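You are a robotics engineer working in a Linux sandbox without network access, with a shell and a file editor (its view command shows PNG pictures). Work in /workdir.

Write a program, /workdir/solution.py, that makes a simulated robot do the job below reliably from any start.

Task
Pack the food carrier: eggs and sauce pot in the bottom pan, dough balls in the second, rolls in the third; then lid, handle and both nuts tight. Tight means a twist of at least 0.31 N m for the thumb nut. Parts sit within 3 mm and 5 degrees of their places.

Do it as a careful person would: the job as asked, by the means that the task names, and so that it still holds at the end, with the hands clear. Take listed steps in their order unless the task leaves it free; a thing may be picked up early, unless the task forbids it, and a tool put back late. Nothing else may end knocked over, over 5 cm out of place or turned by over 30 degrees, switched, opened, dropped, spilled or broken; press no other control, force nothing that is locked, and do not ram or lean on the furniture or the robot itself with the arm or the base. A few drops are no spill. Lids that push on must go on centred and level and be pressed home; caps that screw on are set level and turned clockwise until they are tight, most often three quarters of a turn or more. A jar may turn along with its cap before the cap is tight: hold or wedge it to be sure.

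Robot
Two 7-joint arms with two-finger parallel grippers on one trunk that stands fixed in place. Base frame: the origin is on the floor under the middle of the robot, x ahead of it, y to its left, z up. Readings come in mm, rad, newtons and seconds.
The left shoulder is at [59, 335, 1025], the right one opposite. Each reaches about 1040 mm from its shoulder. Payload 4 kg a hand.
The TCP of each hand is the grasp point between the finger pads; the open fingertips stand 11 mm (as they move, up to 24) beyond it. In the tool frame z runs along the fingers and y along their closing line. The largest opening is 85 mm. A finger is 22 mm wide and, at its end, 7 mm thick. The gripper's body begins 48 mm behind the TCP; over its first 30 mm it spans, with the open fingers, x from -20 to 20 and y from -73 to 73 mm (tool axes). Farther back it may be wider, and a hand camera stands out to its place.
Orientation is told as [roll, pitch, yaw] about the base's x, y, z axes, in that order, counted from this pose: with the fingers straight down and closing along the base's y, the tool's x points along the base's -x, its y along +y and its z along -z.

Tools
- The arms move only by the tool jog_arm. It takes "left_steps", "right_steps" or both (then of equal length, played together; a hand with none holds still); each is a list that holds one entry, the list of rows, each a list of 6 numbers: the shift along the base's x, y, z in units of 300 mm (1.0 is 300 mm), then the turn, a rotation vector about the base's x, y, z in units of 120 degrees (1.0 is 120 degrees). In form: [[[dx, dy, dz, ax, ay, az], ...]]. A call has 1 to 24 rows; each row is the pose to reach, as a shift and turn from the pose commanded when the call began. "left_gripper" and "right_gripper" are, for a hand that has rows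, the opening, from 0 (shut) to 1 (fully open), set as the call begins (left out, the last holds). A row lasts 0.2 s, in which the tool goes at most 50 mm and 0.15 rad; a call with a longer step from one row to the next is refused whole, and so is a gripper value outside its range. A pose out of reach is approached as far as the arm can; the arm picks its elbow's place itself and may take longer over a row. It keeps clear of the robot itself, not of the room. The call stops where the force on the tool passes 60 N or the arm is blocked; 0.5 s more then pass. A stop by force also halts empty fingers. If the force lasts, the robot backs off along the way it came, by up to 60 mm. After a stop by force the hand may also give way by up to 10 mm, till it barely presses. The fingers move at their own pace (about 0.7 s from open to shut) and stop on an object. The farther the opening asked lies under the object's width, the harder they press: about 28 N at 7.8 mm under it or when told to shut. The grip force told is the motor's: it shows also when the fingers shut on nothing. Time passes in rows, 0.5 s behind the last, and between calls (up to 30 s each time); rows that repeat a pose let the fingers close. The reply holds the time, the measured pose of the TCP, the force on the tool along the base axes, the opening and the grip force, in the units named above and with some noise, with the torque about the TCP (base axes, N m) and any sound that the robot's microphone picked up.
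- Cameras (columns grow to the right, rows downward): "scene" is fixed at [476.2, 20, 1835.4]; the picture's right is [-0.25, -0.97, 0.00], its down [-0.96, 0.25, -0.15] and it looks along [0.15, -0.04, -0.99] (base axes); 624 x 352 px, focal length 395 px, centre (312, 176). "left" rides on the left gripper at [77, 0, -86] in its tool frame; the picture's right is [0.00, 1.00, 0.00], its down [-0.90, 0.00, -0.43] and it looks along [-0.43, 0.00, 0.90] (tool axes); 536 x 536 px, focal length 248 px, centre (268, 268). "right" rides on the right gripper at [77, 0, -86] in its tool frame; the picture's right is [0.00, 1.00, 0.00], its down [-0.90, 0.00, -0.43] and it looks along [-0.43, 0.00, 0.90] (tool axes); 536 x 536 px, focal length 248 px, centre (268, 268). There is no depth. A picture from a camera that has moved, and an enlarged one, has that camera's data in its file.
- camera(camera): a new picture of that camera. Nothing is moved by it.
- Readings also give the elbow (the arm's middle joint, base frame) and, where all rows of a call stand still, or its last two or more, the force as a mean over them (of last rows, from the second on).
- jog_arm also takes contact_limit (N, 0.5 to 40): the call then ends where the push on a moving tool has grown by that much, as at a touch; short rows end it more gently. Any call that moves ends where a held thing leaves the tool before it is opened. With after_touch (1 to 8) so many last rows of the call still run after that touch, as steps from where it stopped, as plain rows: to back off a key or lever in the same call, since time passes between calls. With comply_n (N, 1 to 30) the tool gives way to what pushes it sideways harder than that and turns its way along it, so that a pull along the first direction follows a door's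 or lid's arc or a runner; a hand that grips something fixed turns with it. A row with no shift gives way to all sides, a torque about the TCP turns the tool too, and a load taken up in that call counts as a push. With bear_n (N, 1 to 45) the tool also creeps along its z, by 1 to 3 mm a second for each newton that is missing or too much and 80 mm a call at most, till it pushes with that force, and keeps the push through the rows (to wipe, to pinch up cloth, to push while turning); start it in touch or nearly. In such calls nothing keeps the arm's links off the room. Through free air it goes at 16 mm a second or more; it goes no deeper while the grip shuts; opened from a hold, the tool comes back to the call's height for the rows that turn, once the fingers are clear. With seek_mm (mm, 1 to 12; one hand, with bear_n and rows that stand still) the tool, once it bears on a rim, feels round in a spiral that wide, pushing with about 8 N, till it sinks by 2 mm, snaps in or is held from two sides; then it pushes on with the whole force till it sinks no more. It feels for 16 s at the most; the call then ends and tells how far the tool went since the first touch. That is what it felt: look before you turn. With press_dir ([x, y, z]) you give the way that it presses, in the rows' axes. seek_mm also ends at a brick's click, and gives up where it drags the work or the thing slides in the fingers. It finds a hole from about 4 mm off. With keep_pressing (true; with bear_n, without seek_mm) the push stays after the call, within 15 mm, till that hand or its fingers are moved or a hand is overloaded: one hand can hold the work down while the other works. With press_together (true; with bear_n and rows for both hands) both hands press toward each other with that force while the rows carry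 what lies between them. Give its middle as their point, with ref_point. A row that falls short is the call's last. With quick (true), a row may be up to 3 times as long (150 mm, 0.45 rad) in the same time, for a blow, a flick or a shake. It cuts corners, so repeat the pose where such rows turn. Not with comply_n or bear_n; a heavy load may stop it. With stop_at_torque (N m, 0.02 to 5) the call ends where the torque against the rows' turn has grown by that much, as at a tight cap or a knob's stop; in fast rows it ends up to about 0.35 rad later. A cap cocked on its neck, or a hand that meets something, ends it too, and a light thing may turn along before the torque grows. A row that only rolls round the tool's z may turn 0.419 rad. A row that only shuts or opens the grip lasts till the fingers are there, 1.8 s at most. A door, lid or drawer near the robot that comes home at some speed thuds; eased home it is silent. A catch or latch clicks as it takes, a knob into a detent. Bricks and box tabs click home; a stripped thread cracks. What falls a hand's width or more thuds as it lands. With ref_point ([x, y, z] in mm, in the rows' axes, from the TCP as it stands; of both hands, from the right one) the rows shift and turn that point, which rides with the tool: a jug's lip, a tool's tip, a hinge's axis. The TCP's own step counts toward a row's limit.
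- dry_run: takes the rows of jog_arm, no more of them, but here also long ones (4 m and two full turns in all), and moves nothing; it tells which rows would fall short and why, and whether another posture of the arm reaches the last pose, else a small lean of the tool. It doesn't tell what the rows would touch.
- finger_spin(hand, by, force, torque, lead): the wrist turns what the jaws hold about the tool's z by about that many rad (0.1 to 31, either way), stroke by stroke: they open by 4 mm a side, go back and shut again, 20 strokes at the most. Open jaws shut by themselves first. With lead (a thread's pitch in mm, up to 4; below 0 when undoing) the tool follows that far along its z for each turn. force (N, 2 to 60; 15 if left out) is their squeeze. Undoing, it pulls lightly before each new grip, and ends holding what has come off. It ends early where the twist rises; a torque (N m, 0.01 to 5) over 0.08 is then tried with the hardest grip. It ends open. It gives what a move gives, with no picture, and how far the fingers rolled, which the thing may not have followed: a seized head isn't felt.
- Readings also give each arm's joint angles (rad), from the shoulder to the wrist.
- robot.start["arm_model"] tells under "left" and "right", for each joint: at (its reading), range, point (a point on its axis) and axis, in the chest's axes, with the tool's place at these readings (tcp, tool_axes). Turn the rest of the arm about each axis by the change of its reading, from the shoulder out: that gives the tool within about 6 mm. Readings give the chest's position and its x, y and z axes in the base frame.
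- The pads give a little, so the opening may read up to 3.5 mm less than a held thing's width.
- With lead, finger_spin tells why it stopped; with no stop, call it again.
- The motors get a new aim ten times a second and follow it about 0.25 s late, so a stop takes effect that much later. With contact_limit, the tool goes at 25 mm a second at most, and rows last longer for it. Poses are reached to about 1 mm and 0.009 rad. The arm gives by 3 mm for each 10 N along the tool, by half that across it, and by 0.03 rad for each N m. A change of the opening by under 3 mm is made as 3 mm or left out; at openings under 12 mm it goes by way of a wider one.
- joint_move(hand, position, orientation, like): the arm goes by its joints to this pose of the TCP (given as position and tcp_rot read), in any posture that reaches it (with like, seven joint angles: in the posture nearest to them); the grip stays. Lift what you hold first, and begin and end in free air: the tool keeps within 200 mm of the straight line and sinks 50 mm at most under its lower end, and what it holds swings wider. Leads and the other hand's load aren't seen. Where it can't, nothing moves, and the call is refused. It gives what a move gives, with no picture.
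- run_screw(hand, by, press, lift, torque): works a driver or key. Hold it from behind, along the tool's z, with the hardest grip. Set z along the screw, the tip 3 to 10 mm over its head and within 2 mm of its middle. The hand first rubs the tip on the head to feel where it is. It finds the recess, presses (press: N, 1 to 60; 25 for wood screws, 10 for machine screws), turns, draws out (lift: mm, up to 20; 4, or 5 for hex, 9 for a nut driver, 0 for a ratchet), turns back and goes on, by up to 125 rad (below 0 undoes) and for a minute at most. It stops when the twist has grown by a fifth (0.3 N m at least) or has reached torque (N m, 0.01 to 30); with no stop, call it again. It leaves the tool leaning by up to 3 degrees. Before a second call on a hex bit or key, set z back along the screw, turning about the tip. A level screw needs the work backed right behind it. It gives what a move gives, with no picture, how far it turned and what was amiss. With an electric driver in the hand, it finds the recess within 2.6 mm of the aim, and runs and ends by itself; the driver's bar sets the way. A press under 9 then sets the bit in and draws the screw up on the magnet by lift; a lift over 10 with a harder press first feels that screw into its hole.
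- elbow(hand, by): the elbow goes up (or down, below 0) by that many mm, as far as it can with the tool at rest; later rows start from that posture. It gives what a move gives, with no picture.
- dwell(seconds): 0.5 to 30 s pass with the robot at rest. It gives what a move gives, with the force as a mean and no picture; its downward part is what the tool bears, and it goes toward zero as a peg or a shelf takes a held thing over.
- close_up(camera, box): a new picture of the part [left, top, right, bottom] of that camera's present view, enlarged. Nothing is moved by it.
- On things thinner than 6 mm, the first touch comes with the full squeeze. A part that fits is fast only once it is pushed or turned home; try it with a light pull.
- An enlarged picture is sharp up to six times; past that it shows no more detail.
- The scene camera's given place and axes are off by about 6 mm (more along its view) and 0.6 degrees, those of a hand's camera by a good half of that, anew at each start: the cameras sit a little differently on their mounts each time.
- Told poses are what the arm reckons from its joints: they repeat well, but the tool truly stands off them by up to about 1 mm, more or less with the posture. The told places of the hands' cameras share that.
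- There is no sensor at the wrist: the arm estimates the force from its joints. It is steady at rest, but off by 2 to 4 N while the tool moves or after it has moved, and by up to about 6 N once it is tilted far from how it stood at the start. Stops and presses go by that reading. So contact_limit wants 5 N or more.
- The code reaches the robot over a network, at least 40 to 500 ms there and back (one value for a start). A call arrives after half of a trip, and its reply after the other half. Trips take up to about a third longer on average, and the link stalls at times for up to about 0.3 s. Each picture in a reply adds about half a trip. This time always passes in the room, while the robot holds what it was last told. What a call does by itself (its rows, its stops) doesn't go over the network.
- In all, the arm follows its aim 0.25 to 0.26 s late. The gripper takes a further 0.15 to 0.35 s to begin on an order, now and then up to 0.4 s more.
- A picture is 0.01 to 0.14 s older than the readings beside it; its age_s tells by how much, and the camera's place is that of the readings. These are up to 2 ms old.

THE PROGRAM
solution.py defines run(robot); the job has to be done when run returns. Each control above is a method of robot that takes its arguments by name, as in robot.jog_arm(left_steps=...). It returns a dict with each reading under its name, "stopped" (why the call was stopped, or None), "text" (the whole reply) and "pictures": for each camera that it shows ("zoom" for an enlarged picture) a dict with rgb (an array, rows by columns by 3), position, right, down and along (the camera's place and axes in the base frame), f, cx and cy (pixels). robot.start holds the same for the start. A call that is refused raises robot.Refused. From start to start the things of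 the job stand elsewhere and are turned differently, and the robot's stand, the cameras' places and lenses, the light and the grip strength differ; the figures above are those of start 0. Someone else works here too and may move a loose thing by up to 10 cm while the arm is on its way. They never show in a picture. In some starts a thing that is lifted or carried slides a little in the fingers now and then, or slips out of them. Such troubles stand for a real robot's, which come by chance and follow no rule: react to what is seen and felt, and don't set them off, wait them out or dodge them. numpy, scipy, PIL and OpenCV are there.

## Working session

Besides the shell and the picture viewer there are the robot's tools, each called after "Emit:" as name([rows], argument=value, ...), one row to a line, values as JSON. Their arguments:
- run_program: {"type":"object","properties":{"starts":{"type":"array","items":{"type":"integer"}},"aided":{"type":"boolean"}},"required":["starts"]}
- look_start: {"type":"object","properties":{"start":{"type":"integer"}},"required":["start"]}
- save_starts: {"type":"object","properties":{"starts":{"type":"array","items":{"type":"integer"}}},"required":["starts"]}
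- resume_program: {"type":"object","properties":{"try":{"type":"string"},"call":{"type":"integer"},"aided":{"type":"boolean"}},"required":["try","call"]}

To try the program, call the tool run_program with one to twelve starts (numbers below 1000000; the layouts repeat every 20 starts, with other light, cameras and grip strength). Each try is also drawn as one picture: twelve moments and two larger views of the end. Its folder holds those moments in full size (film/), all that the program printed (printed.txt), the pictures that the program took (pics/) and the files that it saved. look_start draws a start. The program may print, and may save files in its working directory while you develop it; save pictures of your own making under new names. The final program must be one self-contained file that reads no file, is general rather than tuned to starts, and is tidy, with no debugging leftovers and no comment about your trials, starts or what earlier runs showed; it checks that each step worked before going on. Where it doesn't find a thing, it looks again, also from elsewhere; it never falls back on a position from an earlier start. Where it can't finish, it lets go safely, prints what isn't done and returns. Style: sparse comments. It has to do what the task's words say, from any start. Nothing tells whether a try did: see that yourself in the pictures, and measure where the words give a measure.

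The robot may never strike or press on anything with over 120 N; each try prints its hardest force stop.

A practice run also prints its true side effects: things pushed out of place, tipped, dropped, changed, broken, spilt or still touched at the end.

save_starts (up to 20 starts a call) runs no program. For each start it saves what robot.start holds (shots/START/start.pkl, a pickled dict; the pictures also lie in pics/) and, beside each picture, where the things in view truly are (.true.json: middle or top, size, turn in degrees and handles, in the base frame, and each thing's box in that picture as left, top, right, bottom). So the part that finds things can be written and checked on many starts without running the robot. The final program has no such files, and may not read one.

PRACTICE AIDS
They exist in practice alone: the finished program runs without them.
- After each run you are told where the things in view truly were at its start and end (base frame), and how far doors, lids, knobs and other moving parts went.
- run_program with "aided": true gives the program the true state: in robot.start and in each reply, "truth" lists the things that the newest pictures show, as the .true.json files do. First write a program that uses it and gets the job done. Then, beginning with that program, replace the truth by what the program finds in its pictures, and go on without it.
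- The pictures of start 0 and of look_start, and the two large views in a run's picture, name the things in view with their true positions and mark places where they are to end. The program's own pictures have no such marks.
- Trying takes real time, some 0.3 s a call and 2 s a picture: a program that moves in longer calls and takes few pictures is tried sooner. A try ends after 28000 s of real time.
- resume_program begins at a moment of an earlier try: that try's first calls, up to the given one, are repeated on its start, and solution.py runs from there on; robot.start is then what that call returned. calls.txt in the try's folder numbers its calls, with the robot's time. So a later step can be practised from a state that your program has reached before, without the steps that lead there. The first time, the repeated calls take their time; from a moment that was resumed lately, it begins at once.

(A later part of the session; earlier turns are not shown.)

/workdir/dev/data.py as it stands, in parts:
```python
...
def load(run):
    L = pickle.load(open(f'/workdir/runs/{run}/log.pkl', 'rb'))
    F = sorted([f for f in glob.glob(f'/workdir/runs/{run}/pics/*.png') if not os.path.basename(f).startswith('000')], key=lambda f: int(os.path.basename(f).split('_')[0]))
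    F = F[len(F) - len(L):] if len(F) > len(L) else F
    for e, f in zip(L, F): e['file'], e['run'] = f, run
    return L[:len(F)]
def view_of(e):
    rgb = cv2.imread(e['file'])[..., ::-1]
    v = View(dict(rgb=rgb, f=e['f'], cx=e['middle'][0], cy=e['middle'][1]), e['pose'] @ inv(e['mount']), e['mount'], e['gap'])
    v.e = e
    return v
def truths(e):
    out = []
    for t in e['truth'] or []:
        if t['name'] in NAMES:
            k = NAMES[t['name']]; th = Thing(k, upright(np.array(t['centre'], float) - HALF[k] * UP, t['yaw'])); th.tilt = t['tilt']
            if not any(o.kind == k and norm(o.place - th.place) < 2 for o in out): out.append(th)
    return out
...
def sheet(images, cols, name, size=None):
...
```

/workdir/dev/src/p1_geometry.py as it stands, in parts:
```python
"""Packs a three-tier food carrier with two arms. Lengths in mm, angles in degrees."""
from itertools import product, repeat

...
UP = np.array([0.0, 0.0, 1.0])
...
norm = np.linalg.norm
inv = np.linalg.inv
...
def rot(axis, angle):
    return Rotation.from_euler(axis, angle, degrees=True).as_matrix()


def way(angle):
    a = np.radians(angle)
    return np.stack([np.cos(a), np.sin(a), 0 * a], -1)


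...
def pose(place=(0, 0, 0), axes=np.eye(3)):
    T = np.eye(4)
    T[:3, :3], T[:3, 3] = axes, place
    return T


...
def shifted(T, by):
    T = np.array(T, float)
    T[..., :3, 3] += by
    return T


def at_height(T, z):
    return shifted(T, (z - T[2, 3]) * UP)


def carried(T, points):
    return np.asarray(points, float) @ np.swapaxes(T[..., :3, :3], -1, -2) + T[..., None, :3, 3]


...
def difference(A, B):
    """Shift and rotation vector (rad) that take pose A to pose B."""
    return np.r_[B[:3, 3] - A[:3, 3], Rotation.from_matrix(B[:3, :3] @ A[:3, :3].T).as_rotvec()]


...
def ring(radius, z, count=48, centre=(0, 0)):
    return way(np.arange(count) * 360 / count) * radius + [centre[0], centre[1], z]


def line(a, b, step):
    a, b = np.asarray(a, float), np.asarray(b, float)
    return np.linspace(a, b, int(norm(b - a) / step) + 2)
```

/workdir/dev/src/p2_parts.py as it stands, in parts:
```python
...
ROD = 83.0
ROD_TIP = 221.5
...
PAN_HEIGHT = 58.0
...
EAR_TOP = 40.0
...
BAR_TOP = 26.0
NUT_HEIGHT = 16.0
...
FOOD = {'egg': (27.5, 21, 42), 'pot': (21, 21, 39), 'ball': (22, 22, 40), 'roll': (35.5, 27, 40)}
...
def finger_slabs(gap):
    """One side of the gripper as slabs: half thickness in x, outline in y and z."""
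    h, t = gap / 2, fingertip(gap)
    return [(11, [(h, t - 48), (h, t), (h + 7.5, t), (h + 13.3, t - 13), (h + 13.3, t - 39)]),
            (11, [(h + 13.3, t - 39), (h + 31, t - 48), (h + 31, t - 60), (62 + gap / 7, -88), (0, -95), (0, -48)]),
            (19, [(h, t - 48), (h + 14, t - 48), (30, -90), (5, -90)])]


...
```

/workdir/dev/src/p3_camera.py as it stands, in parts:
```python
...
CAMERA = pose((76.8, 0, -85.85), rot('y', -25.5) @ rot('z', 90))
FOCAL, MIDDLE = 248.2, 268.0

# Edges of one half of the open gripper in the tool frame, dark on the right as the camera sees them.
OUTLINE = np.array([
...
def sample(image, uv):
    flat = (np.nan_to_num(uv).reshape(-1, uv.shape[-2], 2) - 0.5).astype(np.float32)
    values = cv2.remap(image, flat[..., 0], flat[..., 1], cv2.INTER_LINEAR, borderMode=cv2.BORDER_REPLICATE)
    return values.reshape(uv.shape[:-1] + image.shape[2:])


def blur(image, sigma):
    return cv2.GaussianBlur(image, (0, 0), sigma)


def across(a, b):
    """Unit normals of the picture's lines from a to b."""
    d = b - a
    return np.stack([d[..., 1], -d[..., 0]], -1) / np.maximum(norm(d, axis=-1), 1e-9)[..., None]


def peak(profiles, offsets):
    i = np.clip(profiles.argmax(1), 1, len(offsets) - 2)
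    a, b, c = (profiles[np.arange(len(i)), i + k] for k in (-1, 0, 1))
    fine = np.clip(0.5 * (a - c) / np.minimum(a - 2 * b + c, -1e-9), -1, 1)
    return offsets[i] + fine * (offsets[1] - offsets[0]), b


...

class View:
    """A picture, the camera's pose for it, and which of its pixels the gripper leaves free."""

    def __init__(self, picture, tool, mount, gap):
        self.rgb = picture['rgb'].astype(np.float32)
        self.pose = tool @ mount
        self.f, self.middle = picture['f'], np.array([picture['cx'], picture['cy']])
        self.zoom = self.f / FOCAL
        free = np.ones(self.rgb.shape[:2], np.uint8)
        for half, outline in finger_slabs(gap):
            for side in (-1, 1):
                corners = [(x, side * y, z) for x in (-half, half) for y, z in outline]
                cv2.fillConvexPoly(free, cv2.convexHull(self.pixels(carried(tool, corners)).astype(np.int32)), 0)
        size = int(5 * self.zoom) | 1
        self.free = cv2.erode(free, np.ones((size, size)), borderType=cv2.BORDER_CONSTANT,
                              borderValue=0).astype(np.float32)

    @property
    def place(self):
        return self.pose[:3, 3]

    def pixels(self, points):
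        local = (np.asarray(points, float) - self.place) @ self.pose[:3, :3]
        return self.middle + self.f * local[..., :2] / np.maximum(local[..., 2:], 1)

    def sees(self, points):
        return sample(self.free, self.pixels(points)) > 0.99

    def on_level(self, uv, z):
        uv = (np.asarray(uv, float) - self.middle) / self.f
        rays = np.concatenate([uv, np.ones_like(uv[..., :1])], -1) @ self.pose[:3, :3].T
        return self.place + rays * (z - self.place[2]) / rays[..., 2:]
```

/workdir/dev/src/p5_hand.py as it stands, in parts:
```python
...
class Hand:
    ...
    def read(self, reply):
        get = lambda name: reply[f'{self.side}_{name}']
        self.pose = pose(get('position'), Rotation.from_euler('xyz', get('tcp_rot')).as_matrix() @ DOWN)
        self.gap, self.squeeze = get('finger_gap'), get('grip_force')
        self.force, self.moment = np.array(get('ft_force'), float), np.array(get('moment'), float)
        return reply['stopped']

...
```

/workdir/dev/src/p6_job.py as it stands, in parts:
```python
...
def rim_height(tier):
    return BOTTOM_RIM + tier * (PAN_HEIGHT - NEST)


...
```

View /workdir/tmp/a.png

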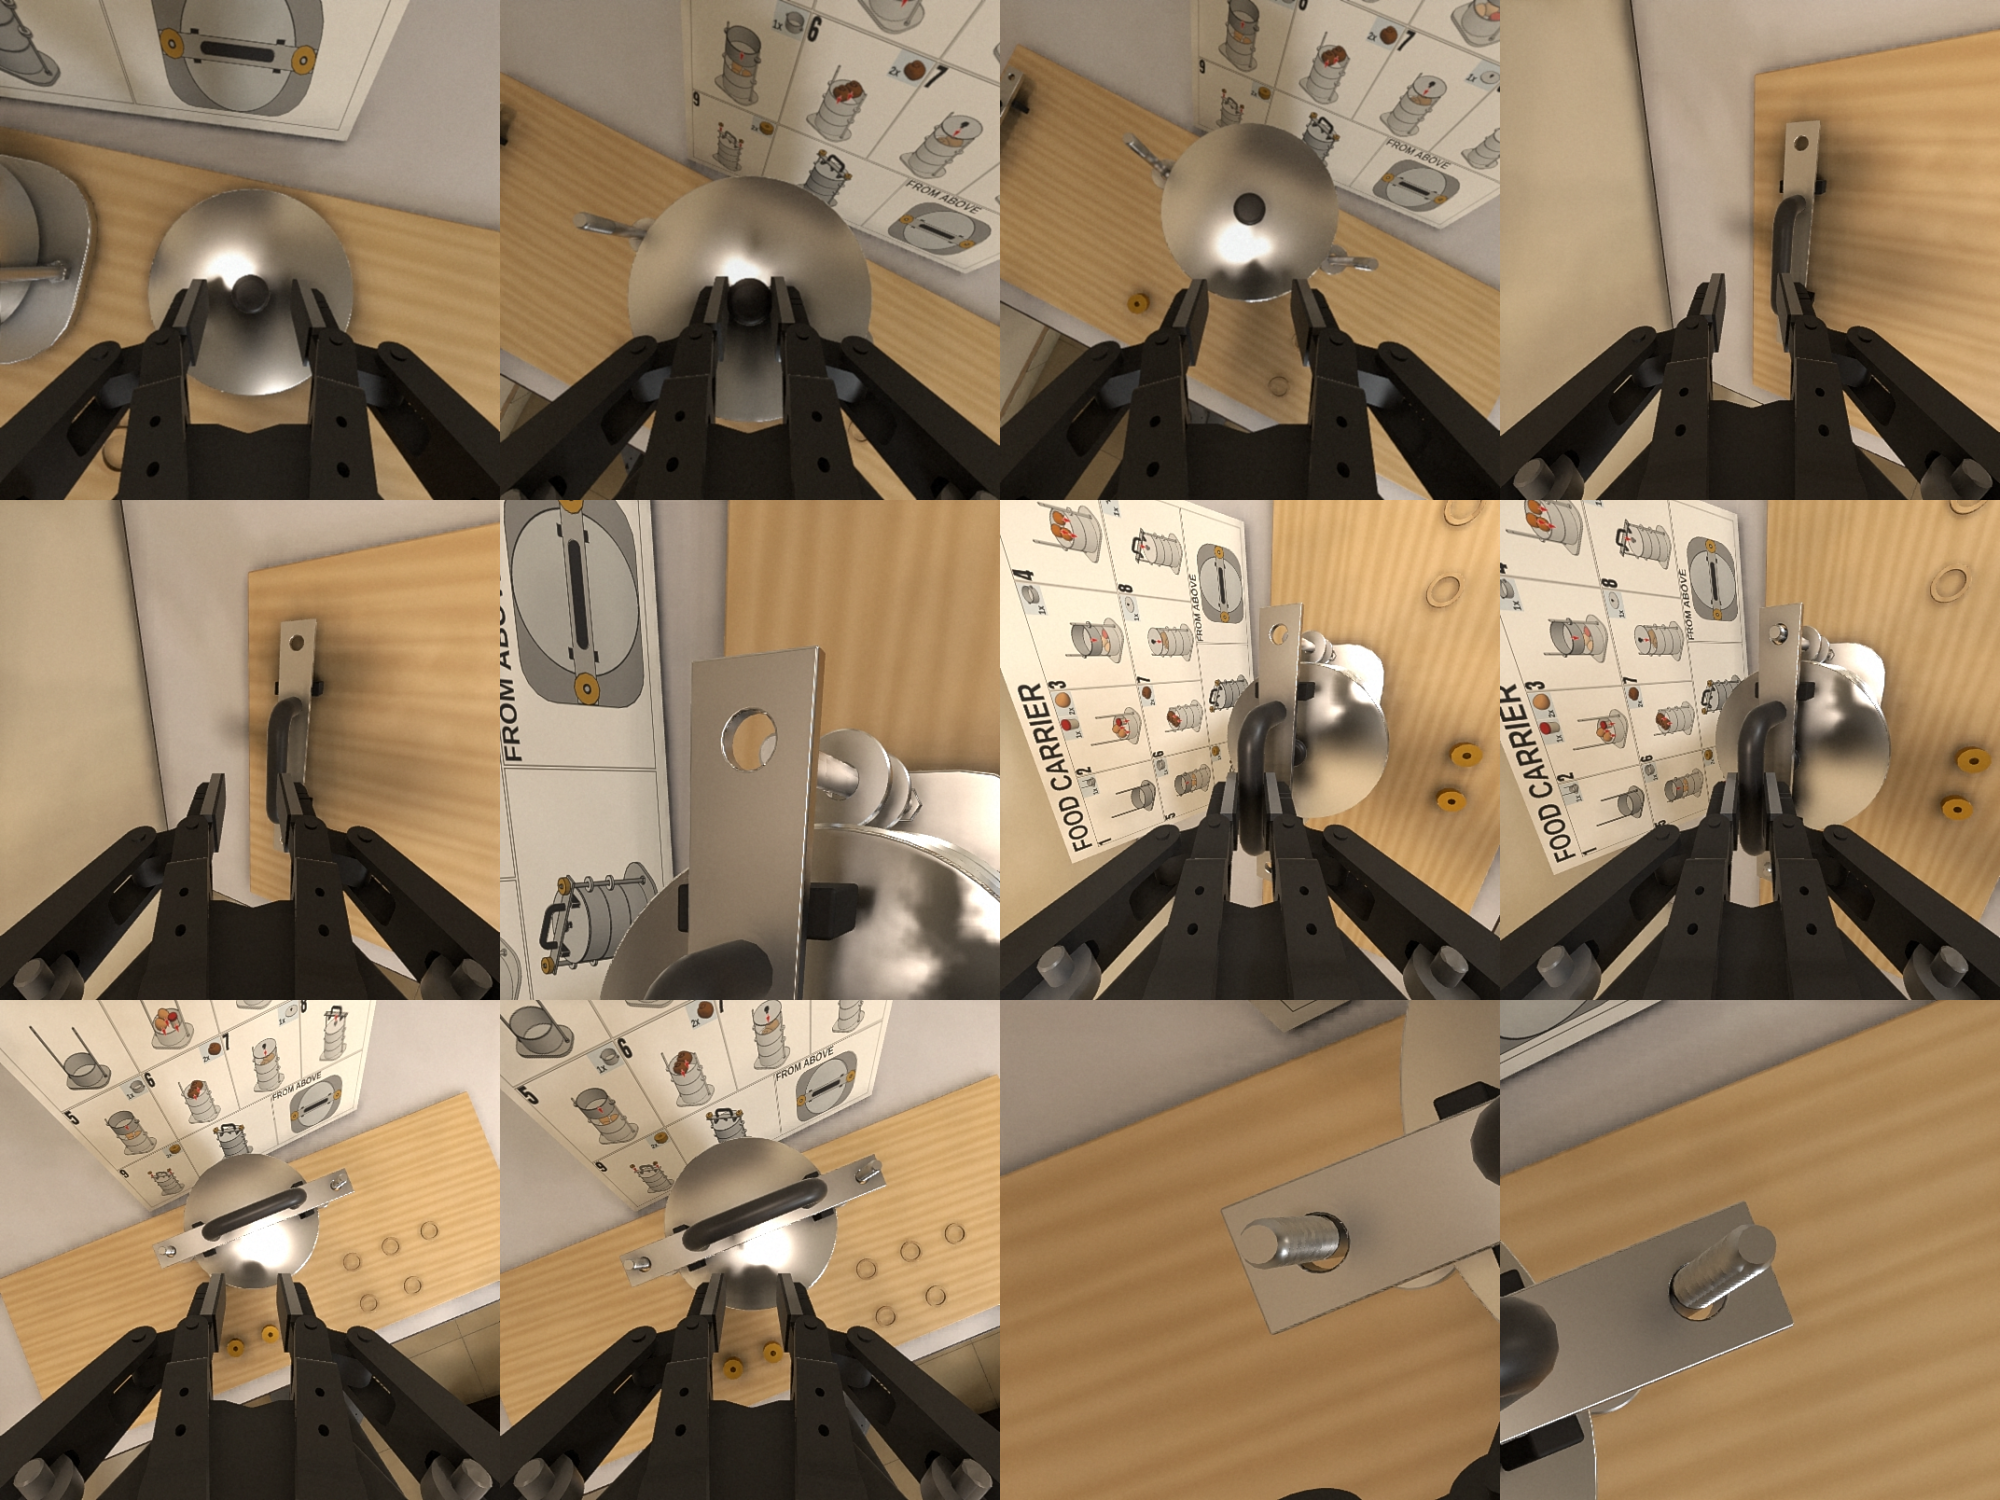

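```bash
cd /workdir/dev/src; python3 - <<'E'
s=open('p3_camera.py').read()
a=s.index('class View:')
s=s[:a]+'''class View:
    """A picture, the camera's pose for it, and which of its pixels the gripper leaves free."""

    def __init__(self, picture, tool, mount, gap, tint):
        self.pose = tool @ mount
        self.f, self.middle = picture['f'], np.array([picture['cx'], picture['cy']])
        self.zoom = self.f / FOCAL
        red, green, blue = np.log(blur(picture['rgb'].astype(np.float32), 0.7) + 8).transpose(2, 0, 1)
        # Lightness, redness and yellowness.
        self.tones = np.dstack([green, red - green, green - blue])
        self.tint = tint
        self.fields = {}
        free = np.ones(green.shape, np.uint8)
        for half, outline in finger_slabs(gap):
            for side in (-1, 1):
                corners = [(x, side * y, z) for x in (-half, half) for y, z in outline]
                cv2.fillConvexPoly(free, cv2.convexHull(self.pixels(carried(tool, corners)).astype(np.int32)), 0)
        size = int(5 * self.zoom ** 0.5) | 1
        self.free = cv2.erode(free, np.ones((size, size)), borderType=cv2.BORDER_CONSTANT,
                              borderValue=0).astype(np.float32)

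    @property
    def place(self):
        return self.pose[:3, 3]

    def pixels(self, points):
        local = (np.asarray(points, float) - self.place) @ self.pose[:3, :3]
        return self.middle + self.f * local[..., :2] / np.maximum(local[..., 2:], 1)

    def scale(self, place):
        """Pixels to the millimetre there."""
        return self.f / max((place - self.place) @ self.pose[:3, 2], 30)

    def sees(self, points):
        return sample(self.free, self.pixels(points)) > 0.99

    def colour(self, points):
        """Redness and yellowness, counted from the board's."""
        return sample(self.tones, self.pixels(points))[..., 1:] - self.tint

    def field(self, warm, width):
        """Edge directions, of up to unit length: of falling redness, or (doubled) of any change."""
        key = warm, max(round(2 * np.log2(width)), 0)
        if key not in self.fields:
            width = 2 ** (key[1] / 2)
            gy, gx = (g * width * CONTRAST for g in np.gradient(blur(self.tones, 0.7 * width), axis=(0, 1)))
            if warm:
                field = -np.dstack([gx[..., 1], gy[..., 1]]) / np.sqrt(gx ** 2 + gy ** 2 + 0.03 ** 2)[..., 1:2]
            else:
                xx, yy, xy = (blur(t.sum(2), 0.5 * width) for t in (gx * gx, gy * gy, gx * gy))
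                field = np.dstack([xx - yy, 2 * xy]) / (xx + yy + 0.035 ** 2)[..., None]
            self.fields[key] = np.dstack([field * self.free[..., None], self.free]).astype(np.float32)
        return self.fields[key]


'''
s=s.replace("FOCAL, MIDDLE = 248.2, 268.0\n","FOCAL, MIDDLE = 248.2, 268.0\nCONTRAST = np.float32([1, 3, 1.5])\n")
s=s.replace('''    flat = (np.nan_to_num(uv).reshape(-1, uv.shape[-2], 2) - 0.5).astype(np.float32)
    values = cv2.remap(image, flat[..., 0], flat[..., 1], cv2.INTER_LINEAR, borderMode=cv2.BORDER_REPLICATE)
    return values.reshape(uv.shape[:-1] + image.shape[2:])''','''    flat = (uv.reshape(-1, 2) - 0.5).astype(np.float32)
    rows = np.resize(flat, (len(flat) // 256 + 1, 256, 2))
    values = cv2.remap(image, rows, None, cv2.INTER_LINEAR, borderMode=cv2.BORDER_REPLICATE)
    return values.reshape(-1, *image.shape[2:])[:len(flat)].reshape(uv.shape[:-1] + image.shape[2:])''')
open('p3_camera.py','w').write(s)
E
cat > p4_vision.py <<'E'
# ---------------------------------------------------------------- outlines
# An outline is an array of short strokes, each a point and a point just ahead of it.

def strokes(points, closed=False):
    ahead = np.roll(points, -1, 0) - points
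    pairs = np.stack([points + ahead / 2, points + ahead * 0.51], 1)
    return pairs if closed else pairs[:-1]


def circle(radius, z, count, x=0.0):
    points = ring(radius, 0, count)
    return np.stack([points, points + np.cross(UP, points) * 0.001], 1) + [x, 0, z]


def polygon(corners, step):
    return np.vstack([strokes(line(a, b, step)) for a, b in zip(corners, np.roll(corners, -1, 0))])


def flanks(a, b, radius, eye, step):
    side = np.cross(np.subtract(b, a), eye - a)
    return np.vstack([strokes(line(a, b, step)) + k * radius * side / norm(side) for k in (-1, 1)])


def silhouette(points, eye, count=40):
    """The outline of the convex body round the points."""
    sight = points.mean(0) - eye
    axes = Rotation.align_vectors([sight], [UP])[0].as_matrix()
    local = (points - eye) @ axes
    flat = (local[:, :2] / local[:, 2:]).astype(np.float32)
    order = cv2.convexHull(flat, returnPoints=False)[:, 0]
    order = np.r_[order, order[0]]
    length = np.r_[0, np.cumsum(norm(np.diff(flat[order], axis=0), axis=1))]
    steps = np.linspace(0, length[-1], count, endpoint=False)
    return strokes(np.stack([np.interp(steps, length, c) for c in points[order].T], 1), closed=True)


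def unhidden(outline, eye, radius, top, centre=(0, 0)):
    """The part of an outline that an upright cylinder leaves in sight."""
    start = outline[:, 0]
    ray = (eye - start) * np.clip((top - start[:, 2]) / (eye[2] - start[:, 2]), 0, 1)[:, None]
    start, ray = start[:, :2] - centre, ray[:, :2]
    share = np.clip(-(start * ray).sum(1) / ((ray * ray).sum(1) + 1e-9), 0, 1)
    return outline[(norm(start + share[:, None] * ray, axis=1) > radius) | (outline[:, 0, 2] >= top)]


def lump(half_length, half_width, height, squareness):
    """Points on a rounded body."""
    points = np.vstack([ring(np.cos(a), np.sin(a), 48) for a in np.radians(np.arange(-60, 90, 10))])
    points /= norm(points, squareness, axis=1)[:, None]
    return (points + UP) * [half_length, half_width, height / 2]


NUT_CORNERS = 15.1 * way(np.arange(15, 360, 30))
BODIES = {'egg': lump(*FOOD['egg'], 2), 'ball': lump(*FOOD['ball'], 2), 'roll': lump(35.5, 27, 34, 2.7),
          'pot': ring(21, 38), 'nut': np.vstack([NUT_CORNERS, NUT_CORNERS + NUT_HEIGHT * UP])}
PLATE = np.vstack([circle(45, 6, 48)[k * 12:k * 12 + 13] + [x, y, 0]
                   for k, (x, y) in enumerate([(53, 27), (-53, 27), (-53, -27), (53, -27)])]
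                  + [strokes(line((-53, y, 6), (53, y, 6), 8)) for y in (-72, 72)]
                  + [strokes(line((x, -27, 6), (x, 27, 6), 8)) for x in (-98, 98)])


def pan_outline(eye):
    ears = np.vstack([circle(r, EAR_TOP, n, x) for r, n in ((13.25, 24), (5, 12)) for x in (-ROD, ROD)])
    return np.vstack([circle(69.4, PAN_HEIGHT, 72), unhidden(ears, eye, 71.5, PAN_HEIGHT)])


def lid_outline(eye):
    return np.vstack([circle(71, 7.3, 72), silhouette(lump(11.8, 11.8, 11, 2) + 17 * UP, eye, 16)])


def handle_outline(eye):
    bar = polygon(np.array([(-97, -12, BAR_TOP), (97, -12, BAR_TOP), (97, 12, BAR_TOP), (-97, 12, BAR_TOP)]), 4)
    bar = np.vstack([bar] + [circle(5.5, BAR_TOP, 14, x) for x in (-ROD, ROD)])
    # Where the sight lines cross the height of the tube.
    crossing = bar[:, 0] + (eye - bar[:, 0]) * (62 - BAR_TOP) / (eye[2] - BAR_TOP)
    covered = (abs(crossing[:, 0]) < 46) & (abs(crossing[:, 1]) < 9)
    return np.vstack([bar[~covered], flanks((-28, 0, 62), (28, 0, 62), 7, eye, 3)])


def nut_outline(eye):
    return np.vstack([silhouette(BODIES['nut'], eye, 48), circle(4.25, NUT_HEIGHT, 12)])


def carrier_outline(eye, tier):
    rim = rim_height(tier)
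    rods = [flanks((x, 0, 20), (x, 0, ROD_TIP - 2), 4, eye, 7) for x in (-ROD, ROD)]
    return np.vstack([circle(69.4, rim, 72), unhidden(np.vstack([PLATE, *rods]), eye, 72, rim)])


OUTLINES = {'pan': pan_outline, 'lid': lid_outline, 'handle': handle_outline, 'nut': nut_outline,
            **{kind: partial(silhouette, BODIES[kind]) for kind in FOOD}}


# ---------------------------------------------------------------- fitting outlines to pictures

def match(view, outline, poses, width, warm=False):
    """How well the outline lies on edges at each pose (up to 1), and the share of it that is in sight."""
    uv, ahead = (view.pixels(carried(poses, outline[:, k])) for k in (0, 1))
    nx, ny = np.moveaxis(across(uv, ahead), -1, 0)
    field = sample(view.field(warm, width), uv)
    if not warm:
        nx, ny = nx * nx - ny * ny, 2 * nx * ny
    share = field[..., 2].mean(-1)
    return (field[..., 0] * nx + field[..., 1] * ny).mean(-1) / np.maximum(share, 0.3), share


def seen_outline(view, shape, T):
    return shape(carried(inv(T), [view.place])[0])


def search(view, shape, T, reach, step, turns=(0,), warm=False):
    """The best match among poses shifted by up to reach on the level and turned."""
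    span = np.arange(-(reach // step), reach // step + 1) * step
    shifts = np.array([(x, y, 0) for x, y in product(span, span)])
    width = 0.7 * step * view.scale(T[:3, 3])
    best = -1, T
    for turn in turns:
        turned = pose(T[:3, 3], rot('z', turn) @ T[:3, :3])
        poses = shifted(np.tile(turned, (len(shifts), 1, 1)), shifts)
        score = match(view, seen_outline(view, shape, turned), poses, width, warm)[0]
        best = max(best, (score.max(), poses[score.argmax()]), key=lambda b: b[0])
    return best[1]


def nearest_edges(view, outline, T, reach, warm):
    """For the outline's points in sight: the points, their normals and the edges found along these."""
    uv, ahead = (view.pixels(carried(T, outline[:, k])) for k in (0, 1))
    normals = across(uv, ahead)
    reach = max(reach * view.scale(carried(T, outline[:, 0]).mean(0)), 1.5)
    offsets = np.linspace(-reach, reach, int(5 * reach) | 1)
    scan = uv[:, None] + normals[:, None] * offsets[:, None]
    side = across(0 * normals, normals)[:, None] * view.zoom ** 0.5
    change = CONTRAST * np.mean([sample(view.tones, scan + k * side - 0.7 * normals[:, None])
                                 - sample(view.tones, scan + k * side + 0.7 * normals[:, None]) for k in (-1, 0, 1)], 0)
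    profiles = change[..., 1] if warm else norm(change, axis=-1)
    offset, strength = peak(profiles * np.exp(-0.5 * (offsets / reach) ** 2), offsets)
    ok = (sample(view.free, scan).min(1) > 0.99) & (strength > 0.03) & (abs(offset) < reach)
    return outline[ok, 0], normals[ok], (uv + normals * offset[:, None])[ok]


def fit(views, shape, start, spread, reaches=(2.5, 1.5, 1.0), warm=False, pivot=None):
    """The pose near start that puts the outline on edges. Spread tells the doubt in its shift and turn."""
    spread = np.array(spread, float) * np.repeat([1, np.pi / 180], 3)
    free = np.diag(spread)[spread > 0]
    pivot = start[:3, 3] if pivot is None else pivot

    def moved(x):
        d = x @ free
        return pose(pivot + d[:3], Rotation.from_rotvec(d[3:]).as_matrix()) @ shifted(start, -pivot)

    def misfits(x, edges):
        T = moved(x)
        return np.concatenate([((view.pixels(carried(T, points)) - found) * normals).sum(1) / view.zoom ** 0.3
                               for view, (points, normals, found) in zip(views, edges)]) / 0.6

    x, unit = np.zeros(len(free)), np.eye(len(free))
    for reach in reaches:
        edges = [nearest_edges(v, seen_outline(v, shape, moved(x)), moved(x), reach, warm) for v in views]
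        slopes = np.stack([misfits(x + 0.01 * e, edges) - misfits(x, edges) for e in unit], 1) / 0.01
        for softness in (3, 1.5, 1, 1):
            r = misfits(x, edges)
            weighted = slopes.T / (1 + (r / softness) ** 2)
            x = x - np.linalg.solve(weighted @ slopes + unit, weighted @ r + x)
    return moved(x)


def quality(view, shape, T, warm=False):
    return match(view, seen_outline(view, shape, T), T, 0.7 * view.scale(T[:3, 3]), warm)


ON_LEVEL = (5, 5, 0, 0, 0, 10)

# ---------------------------------------------------------------- finding things

# Bounds of redness and of yellowness.
COLOURS = {'egg': (0.035, 0.22, -0.12, 0.22), 'pot': (0.3, 2, -0.5, 0.1), 'ball': (0.19, 0.5, 0.05, 1.1),
           'roll': (0.05, 0.22, 0.15, 0.75), 'nut': (-0.2, 0.2, 0.1, 1.3)}
TURNS = {'egg': range(-90, 90, 15), 'roll': range(-90, 90, 10), 'nut': range(-15, 15, 5),
         'pan': range(-90, 90, 2), 'handle': range(-12, 13, 2)}
GOOD_MATCH = 0.4


def has_colour(kind, colour):
    red, yellow = np.moveaxis(colour, -1, 0)
    a, b, c, d = COLOURS[kind]
    brass = yellow - 3 * red > 0.22
    return (a < red) & (red < b) & (c < yellow) & (yellow < d) & (brass == (kind == 'nut'))


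def locate(view, kind, T, reach, turns=(0,)):
    """The pose of a thing of that kind within reach of T, or None."""
    shape, warm = OUTLINES[kind], kind in FOOD
    T = search(view, shape, T, reach, max(1.5, reach / 4), turns, warm)
    T = fit([view], shape, T, ON_LEVEL[:5] + (10 * (kind in TURNS),), warm=warm)
    score, share = quality(view, shape, T, warm)
    if warm:
        inside = carried(T, np.vstack([ring(k, 0, 12) for k in (0.4, 0.7)]) * FOOD[kind] + BODIES[kind][:, 2].mean() * UP)
        inside = inside[view.sees(inside)]
        if len(inside) < 8 or has_colour(kind, view.colour(inside)).mean() < 0.6:
            return None
    return T if score > GOOD_MATCH and share > 0.35 else None
E
sed -i 's/^from itertools import product, repeat/from functools import partial\nfrom itertools import product, repeat/' p1_geometry.py
cd /workdir; python3 - <<'E'
s=open('dev/data.py').read()
s=s.replace("e['mount'], e['gap'])\n    v.e = e","e['mount'], e['gap'], tint_of(e))\n    v.e, v.rgb = e, rgb.astype(np.float32)")
s=s.replace("def view_of(e):","""TINTS = {}
def tint_of(e):
    key = e['run'], e['side']
    if key not in TINTS:
        TINTS[key] = np.zeros(2)
        v = view_of([f for f in load(e['run']) if f['side'] == e['side']][0])
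        pts = np.array([(x, y, 728) for y in range(-40, 200, 5) for x in (660, 670, 680)])
        TINTS[key] = np.median(v.colour(pts)[v.sees(pts)], 0)
    return TINTS[key]
def draw(v, shape, T, im=None, col=(0, 255, 0), k=1):
    im = cv2.resize(v.rgb, None, fx=k, fy=k, interpolation=cv2.INTER_CUBIC).clip(0, 255).astype(np.uint8) if im is None else im
    for u in v.pixels(carried(T, seen_outline(v, shape, T)[:, 0])): cv2.circle(im, tuple(int(round(16 * (k * c - .5))) for c in u), 14, col, -1, cv2.LINE_AA, 4)
    return im
def crop(im, v, place, half, k=1):
    u = v.pixels([place])[0] * k; h = int(half * v.scale(place) * k)
    return cv2.getRectSubPix(im, (2 * h, 2 * h), (float(u[0]), float(u[1])))
RUNS = [f'018_start{s}' for s in range(1, 7)] + [f'022_start{s}' for s in range(7, 19)]
def view_of(e):""")
open('dev/data.py','w').write(s)
E
cat > tmp/a.py <<'E'
exec(open('/workdir/dev/data.py').read())
L=load('022_start12'); ims=[]
done=set()
for e in L[10:]:
    v=view_of(e)
    T=truths(e)
    t=min(T,key=lambda t: norm((t.place-v.place)[:2]))
    if e['zoom'] or t.kind in done: continue
    done.add(t.kind)
    shape=partial(carrier_outline,tier=0) if t.kind=='carrier' else OUTLINES[t.kind]
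    im=draw(v,shape,at_height(t.pose,728),k=3)
    ims.append(crop(im,v,t.place+UP*min(t.height,60)*.6,{'carrier':130,'pan':110,'handle':115,'lid':85}.get(t.kind,45),3))
sheet(ims,3,'a.png',600)
E
python3 tmp/a.py
```

```text
(no output)
```

View /workdir/tmp/a.png

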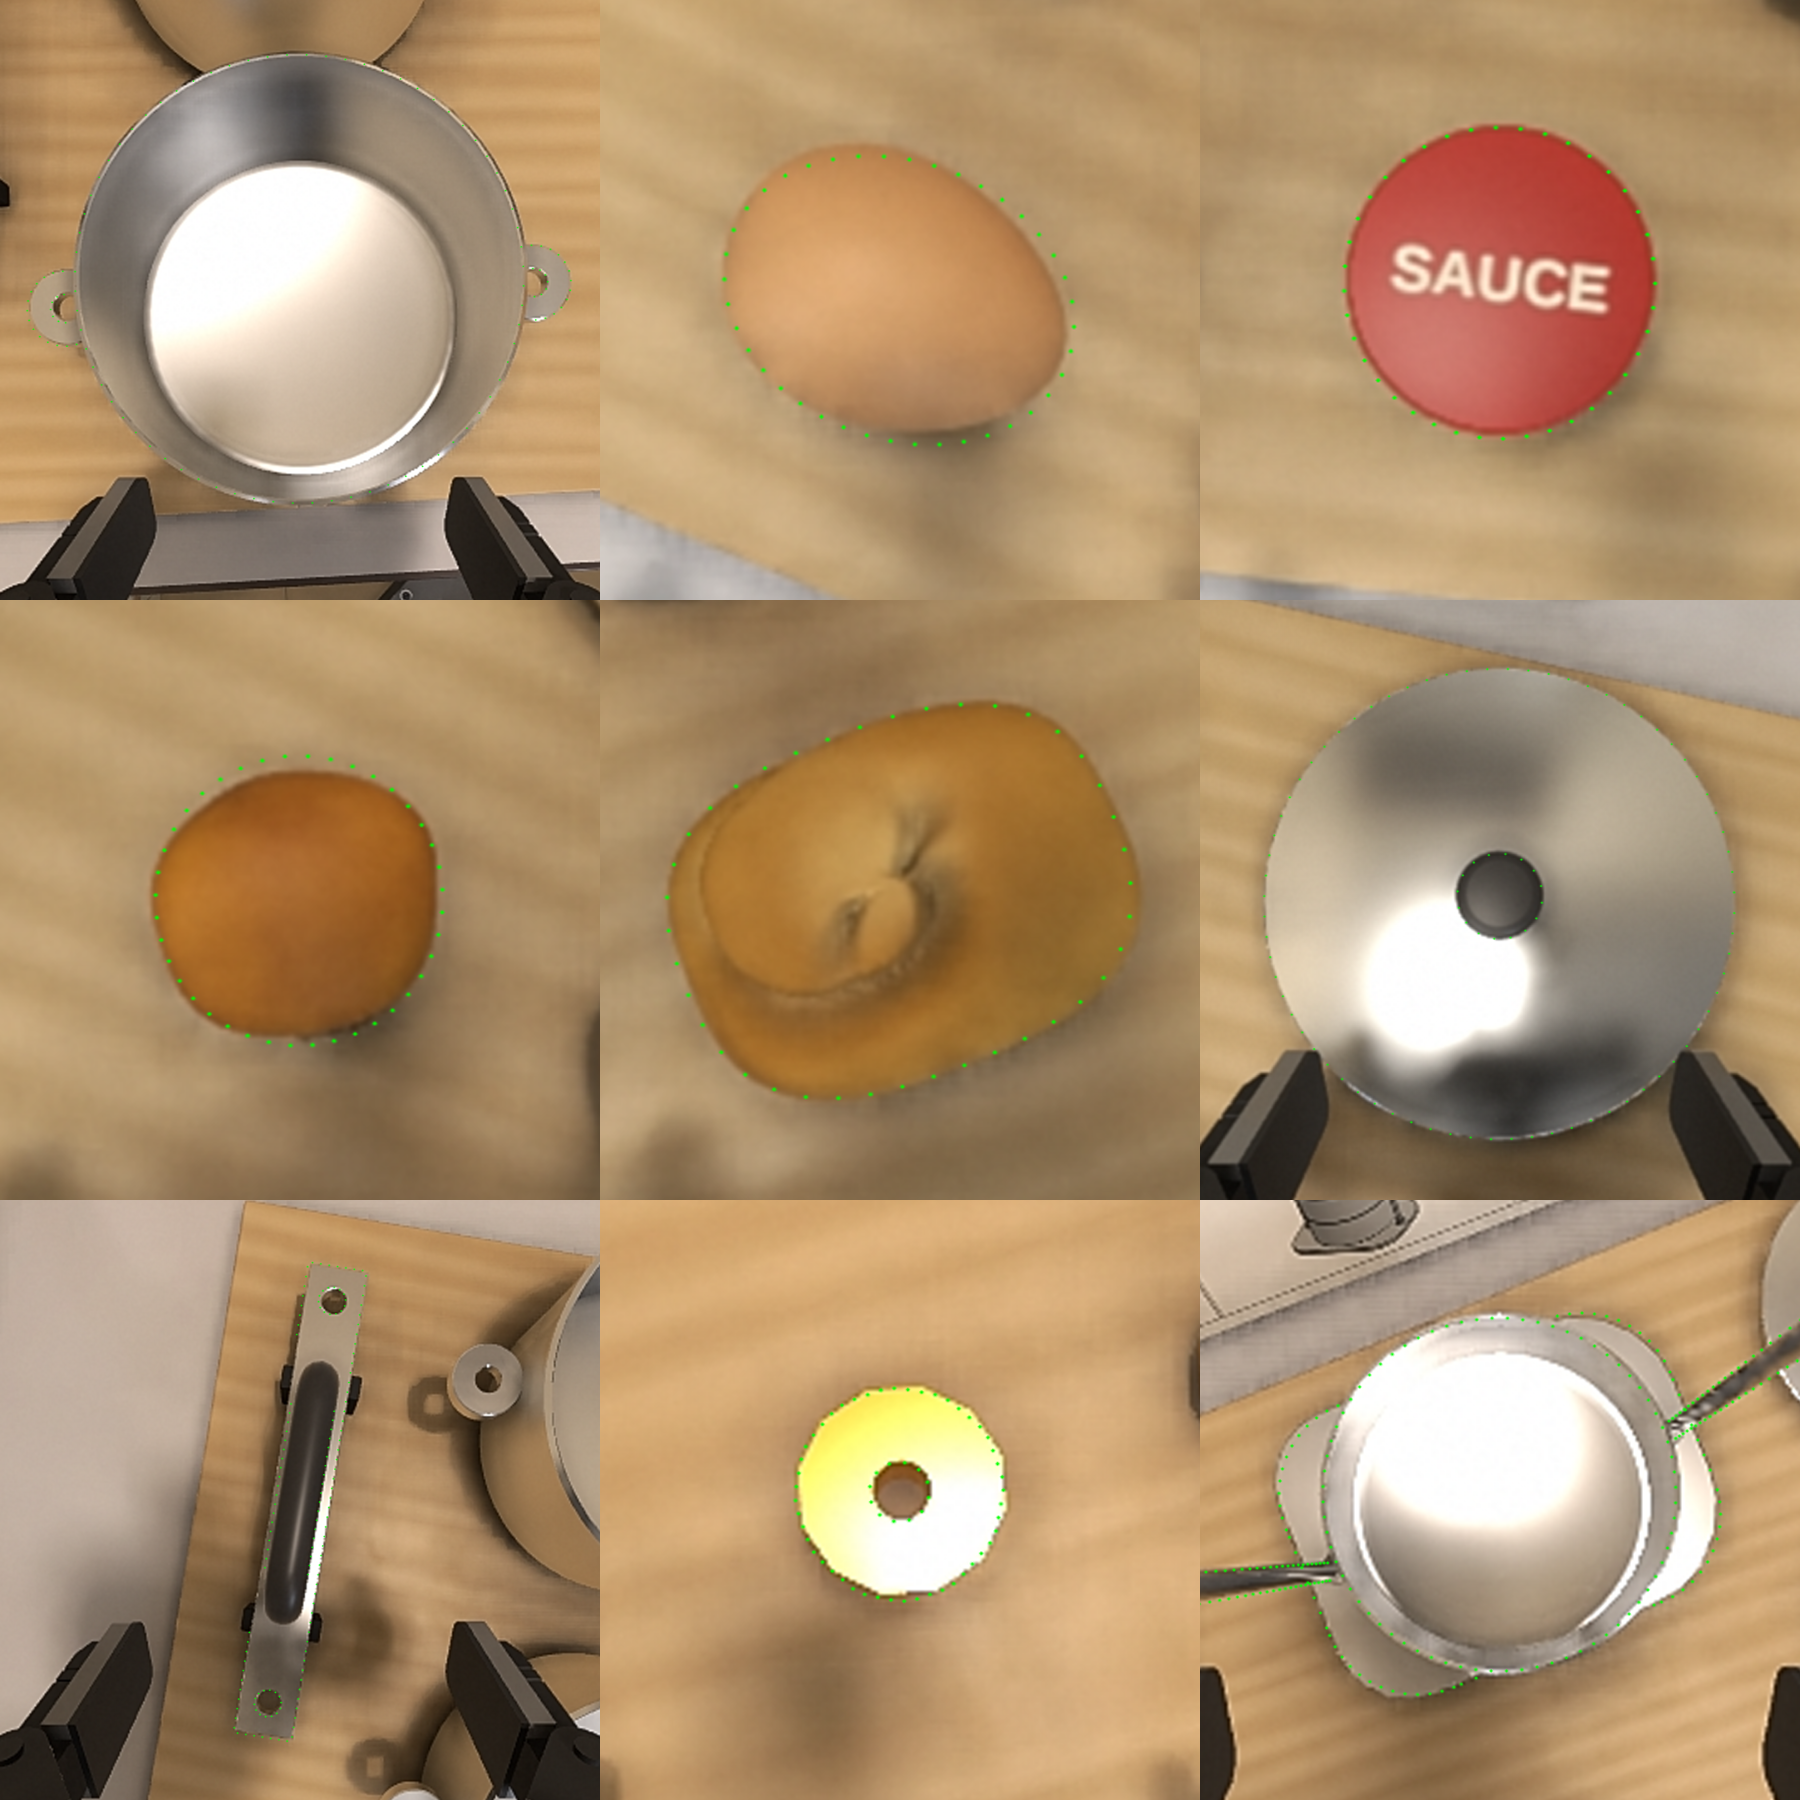

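```bash
cd /workdir; cat > dev/calib.py <<'E'
exec(open('/workdir/dev/data.py').read())
from scipy.optimize import minimize
def cases(kind, runs, maxd=330, pred=lambda e,t: True, n=24, minshare=.6):
    out=[]
    for run in runs:
        for e in load(run):
            if e['zoom'] or e['load']: continue
            for t in truths(e):
                if t.kind==kind and abs(t.place[2]-728)<3 and norm(e['pose'][:3,3]-t.place)<maxd and pred(e,t): out.append((e,at_height(t.pose,728)))
    np.random.seed(0); np.random.shuffle(out); res=[]
    for e,T in out:
        v=view_of(e)
        shape=partial(carrier_outline,tier=0) if kind=='carrier' else OUTLINES[kind]
        if quality(v,shape,T)[1]>minshare: del v.rgb; v.fields={}; res.append((v,T))
        if len(res)==n: break
    return res
def calibrate(C, factory, p0, warm=False, spread=ON_LEVEL, steps=None, rounds=3, reach=2):
    p=np.array(p0,float); steps=np.ones(len(p)) if steps is None else np.array(steps,float)
    for it in range(rounds):
        H=np.eye(len(p))*1e-2; g=np.zeros(len(p)); errs=[]; sds=[]
        for v,T0 in C:
            shape=factory(p); T=fit([v],shape,T0,spread,warm=warm); errs.append(difference(T0,T)*[1,1,1,57,57,57])
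            o=seen_outline(v,shape,T)
            pts,nrm,found=nearest_edges(v,o,T,reach,warm)
            def res(p,d=np.zeros(6)):
                T2=pose(T[:3,3]+d[:3],Rotation.from_rotvec(d[3:]).as_matrix()@T[:3,:3])
                o2=seen_outline(v,factory(p),T)
                j=norm(o2[None,:,0]-pts[:,None],axis=2).argmin(1)
                uv,ah=v.pixels(carried(T2,o2[j,0])),v.pixels(carried(T2,o2[j,1]))
                return ((uv-found)*across(uv,ah)).sum(1)
            r=res(p); w=1/(1+(r/.7)**2); sds.append(np.median(abs(r)))
            J=np.stack([(res(p+.1*steps*u)-r)/.1 for u in np.eye(len(p))],1); J[abs(J)>8]=0
            K=np.stack([(res(p,np.eye(6)[k]*(.1 if k<3 else .002))-r)/.1 for k in range(6) if spread[k]],1)
            A=K.T@(K*w[:,None])+np.eye(K.shape[1])*1e-2; B=J.T@(K*w[:,None])
            H+=J.T@(J*w[:,None])-B@inv(A)@B.T; g+=J.T@(w*r)-B@inv(A)@(K.T@(w*r))
        p=p-np.clip(np.linalg.solve(H,g),-2,2)*steps
    errs=np.array(errs)
    print('p',p,'sd',np.sqrt(np.diag(inv(H)))*.5*steps,'res',np.mean(sds).round(2),'err mean',errs.mean(0)[[0,1,2,5]],'sd',errs.std(0)[[0,1,2,5]],len(C))
    return p
E
cat > tmp/a.py <<'E'
exec(open('/workdir/dev/calib.py').read())
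def panf(p):
    def f(eye):
        ears = np.vstack([circle(r, p[2], n, x) for r, n in ((p[3], 24), (p[4], 12)) for x in (-p[5], p[5])])
        return np.vstack([circle(p[0], p[1], 72), unhidden(ears, eye, 71.5, PAN_HEIGHT)])
    return f
print('pan'); calibrate(cases('pan',RUNS,430,n=40),panf,[69.4,58,40,13.25,5,83])
def lidf(p): return lambda eye: np.vstack([circle(p[0], p[1], 72), silhouette(lump(p[2], p[2], 11, 2) + p[3] * UP, eye, 16)])
print('lid'); calibrate(cases('lid',RUNS,430,n=40),lidf,[71,7.3,11.8,17])
def hf(p):
    a,b,z,r,x0,zt,rt=p
    def f(eye):
        bar = np.vstack([strokes(np.linspace(c,d,n)) for c,d,n in [((-a,-b,z),(a,-b,z),49),((a,-b,z),(a,b,z),7),((a,b,z),(-a,b,z),49),((-a,b,z),(-a,-b,z),7)]])
        bar = np.vstack([bar] + [circle(r, z, 14, x) for x in (-x0, x0)])
        crossing = bar[:, 0] + (eye - bar[:, 0]) * (62 - BAR_TOP) / (eye[2] - BAR_TOP)
        covered = (abs(crossing[:, 0]) < 46) & (abs(crossing[:, 1]) < 9)
        return np.vstack([bar[~covered], flanks((-28, 0, zt), (28, 0, zt), rt, eye, 3)])
    return f
print('handle'); calibrate(cases('handle',RUNS,450,n=40),hf,[97,12,26,5.5,83,62,7])
def plate(a,b,r,z):
    return np.vstack([circle(r, z, 48)[k * 12:k * 12 + 13] + [x, y, 0] for k, (x, y) in enumerate([(a-r, b-r), (r-a, b-r), (r-a, r-b), (a-r, r-b)])]
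                  + [strokes(np.linspace((r-a, y, z), (a-r, y, z), 14)) for y in (-b, b)] + [strokes(np.linspace((x, r-b, z), (x, b-r, z), 8)) for x in (-a, a)])
def cf(p):
    def f(eye):
        rods = [flanks((x, 0, 20), (x, 0, ROD_TIP - 2), p[6], eye, 7) for x in (-p[7], p[7])]
        return np.vstack([circle(p[0], p[1], 72), unhidden(np.vstack([plate(*p[2:6]), *rods]), eye, 72, 65)])
    return f
print('carrier'); calibrate(cases('carrier',RUNS[6:],520,n=50),cf,[69.4,65,98,72,43,6,4,83],rounds=5)
def nf(p):
    c=p[0]*way(np.arange(15,360,30)+p[3]); body=np.vstack([c,c+p[1]*UP])
    return lambda eye: np.vstack([silhouette(body, eye, 48), circle(p[2], p[1], 12)])
print('nut'); calibrate(cases('nut',RUNS,260,n=40),nf,[15.1,16,4.25,0],spread=(5,5,0,0,0,0),steps=[1,1,1,3],rounds=6)
E
time python3 tmp/a.py
```

```text
pan
p [70.28 56.73 39.53 13.43  4.41 82.9 ] sd [0.03 0.06 0.08 0.02 0.02 0.04] res 0.44 err mean [ 0.37  0.06  0.   -0.03] sd [0.8  0.55 0.   0.27] 40
lid
p [71.54  6.3  12.21 16.44] sd [0.05 0.15 0.02 0.14] res 0.27 err mean [ 0.87 -0.92  0.   -0.72] sd [0.83 0.94 0.   2.22] 40
handle
p [97.16 12.26 24.49  4.64 83.23 59.44  6.49] sd [0.11 0.02 0.22 0.02 0.1  0.18 0.01] res 0.22 err mean [ 0.67 -0.1   0.    0.11] sd [0.55 0.79 0.   0.16] 40
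carrier
p [67.19 73.61 94.31 69.86 42.35 14.63  3.29 80.38] sd [0.15 0.68 0.21 0.16 0.16 0.8  0.01 0.18] res 0.4 err mean [-1.4   1.41  0.   -0.29] sd [1.33 2.22 0.   0.51] 50
nut
p [15.55 11.19  3.99 -0.31] sd [0.02 0.07 0.02 0.19] res 0.38 err mean [ 0.72 -0.21  0.    0.  ] sd [0.46 1.57 0.   0.  ] 40
real	2m11.712s
user	1m14.750s
sys	0m6.035s
```

```bash
cd /workdir; cat > tmp/a.py <<'E'
exec(open('/workdir/dev/calib.py').read())
C=cases('nut',RUNS,260,n=40); ims=[]
for v,T0 in C[:12]:
    v=view_of(v.e); T=fit([v],nut_outline,T0,ON_LEVEL)
    print(v.e['run'],v.e['tag'],difference(T0,T)[[0,1,5]]*[1,1,57],T0[:3,3]-v.place,quality(v,nut_outline,T))
    ims.append(crop(draw(v,nut_outline,T,k=6),v,T[:3,3]+8*UP,28,6))
C=cases('carrier',RUNS[6:],520,n=12); sh=partial(carrier_outline,tier=0)
for v,T0 in C[:12]:
    v=view_of(v.e); T=fit([v],sh,T0,ON_LEVEL)
    print(v.e['run'],v.e['tag'],difference(T0,T)[[0,1,5]]*[1,1,57],T0[:3,3]-v.place,quality(v,sh,T))
    ims.append(crop(draw(v,sh,T,k=2),v,T[:3,3]+40*UP,130,2))
sheet(ims[:12],6,'a.png',300);sheet(ims[12:18],3,'b.png',640)
E
time python3 tmp/a.py
```

```text
018_start6 run_nut_down/start_nut/pick [ 1.96 -0.1   0.  ] [ -15.73    4.62 -230.56] (np.float64(0.8722638471080629), np.float32(1.0))
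022_start11 _work [ 0.28 -0.23 -1.12] [  19.58   -4.86 -147.93] (np.float64(0.8918310596440471), np.float32(1.0))
018_start2 run_nut_down/start_nut/pick [ 1.47  0.83 -0.5 ] [ -13.68    8.91 -220.56] (np.float64(0.8672791634127751), np.float32(1.0))
022_start13 _work [ 0.73  0.12 -3.99] [  19.89   57.69 -144.68] (np.float64(0.8915134650480674), np.float32(0.9022135))
022_start14 _work [ 0.23  0.75 -4.26] [  15.59  -72.23 -150.14] (np.float64(0.8995435423121994), np.float32(1.0))
018_start5 pack/pick [-0.26  0.89 -2.62] [  20.77  169.71 -189.95] (np.float64(0.4690440455027753), np.float32(1.0))
022_start12 _work [ 0.21 -0.59  0.38] [  18.86   -9.27 -142.58] (np.float64(0.9028154622667816), np.float32(1.0))
022_start11 _work [-0.22  0.98 13.33] [  24.77 -162.46 -190.26] (np.float64(0.9377554224794024), np.float32(1.0))
022_start9 _work [ 0.18 -1.11  3.73] [  16.68   57.43 -146.98] (np.float64(0.8631169686129726), np.float32(0.87083334))
022_start10 _work [-0.    0.05  1.21] [  18.75   57.17 -146.82] (np.float64(0.877089266528673), np.float32(0.88577473))
022_start17 _work [ 0.2  -1.13  3.27] [  14.13   60.59 -152.66] (np.float64(0.8792502004554638), np.float32(0.90696615))
018_start4 run_nut_down/start_nut/pick [ 0.63 -1.35 -2.09] [ -11.73  -59.14 -163.56] (np.float64(0.9020351485922523), np.float32(1.0))
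022_start18 _work/survey [0.82 0.27 0.08] [ 216.56 -226.48 -390.03] (np.float64(0.7233470500905542), np.float32(0.81666666))
022_start17 _work [-0.02  0.01 -0.11] [ 121.61 -286.42 -399.05] (np.float64(0.8060532316911813), np.float32(0.7848101))
022_start11 _work [ 1.55 -0.61  0.11] [ 176.61  155.39 -397.52] (np.float64(0.8020593539873129), np.float32(0.946281))
022_start18 _work [ 1.12  0.56 -0.47] [ 176.72  -75.57 -389.45] (np.float64(0.743830962770802), np.float32(1.0))
022_start12 _work [ 0.9  -0.93 -0.64] [ 177.61  -78.11 -389.38] (np.float64(0.8164198349661986), np.float32(1.0))
022_start15 _work/measure_carrier [ 0.4   1.06 -0.16] [  18.33    9.53 -360.8 ] (np.float64(0.7149023856043129), np.float32(1.0))
022_start13 _work [ 1.09  1.8  -0.03] [ 127.48 -287.37 -391.3 ] (np.float64(0.8061426612495743), np.float32(0.73839664))
022_start8 _work [0.47 1.82 0.12] [ 128.75 -287.9  -397.33] (np.float64(0.796471147687572), np.float32(0.76476794))
022_start16 _work/measure_carrier [-0.01  1.01 -0.25] [  13.49    6.22 -369.39] (np.float64(0.7483362161483826), np.float32(1.0))
022_start12 _work/measure_carrier [ 0.31  0.13 -0.36] [  20.39   -7.28 -357.86] (np.float64(0.7516253624816649), np.float32(1.0))
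022_start17 _work/measure_carrier [ 0.66  0.3  -0.15] [  17.51   11.   -361.8 ] (np.float64(0.7178434533791885), np.float32(1.0))
022_start7 _work/measure_carrier [ 0.49 -0.03 -0.15] [  20.49  -12.56 -364.25] (np.float64(0.7592978767275643), np.float32(1.0))
real	0m21.281s
user	0m13.532s
sys	0m1.555s
```

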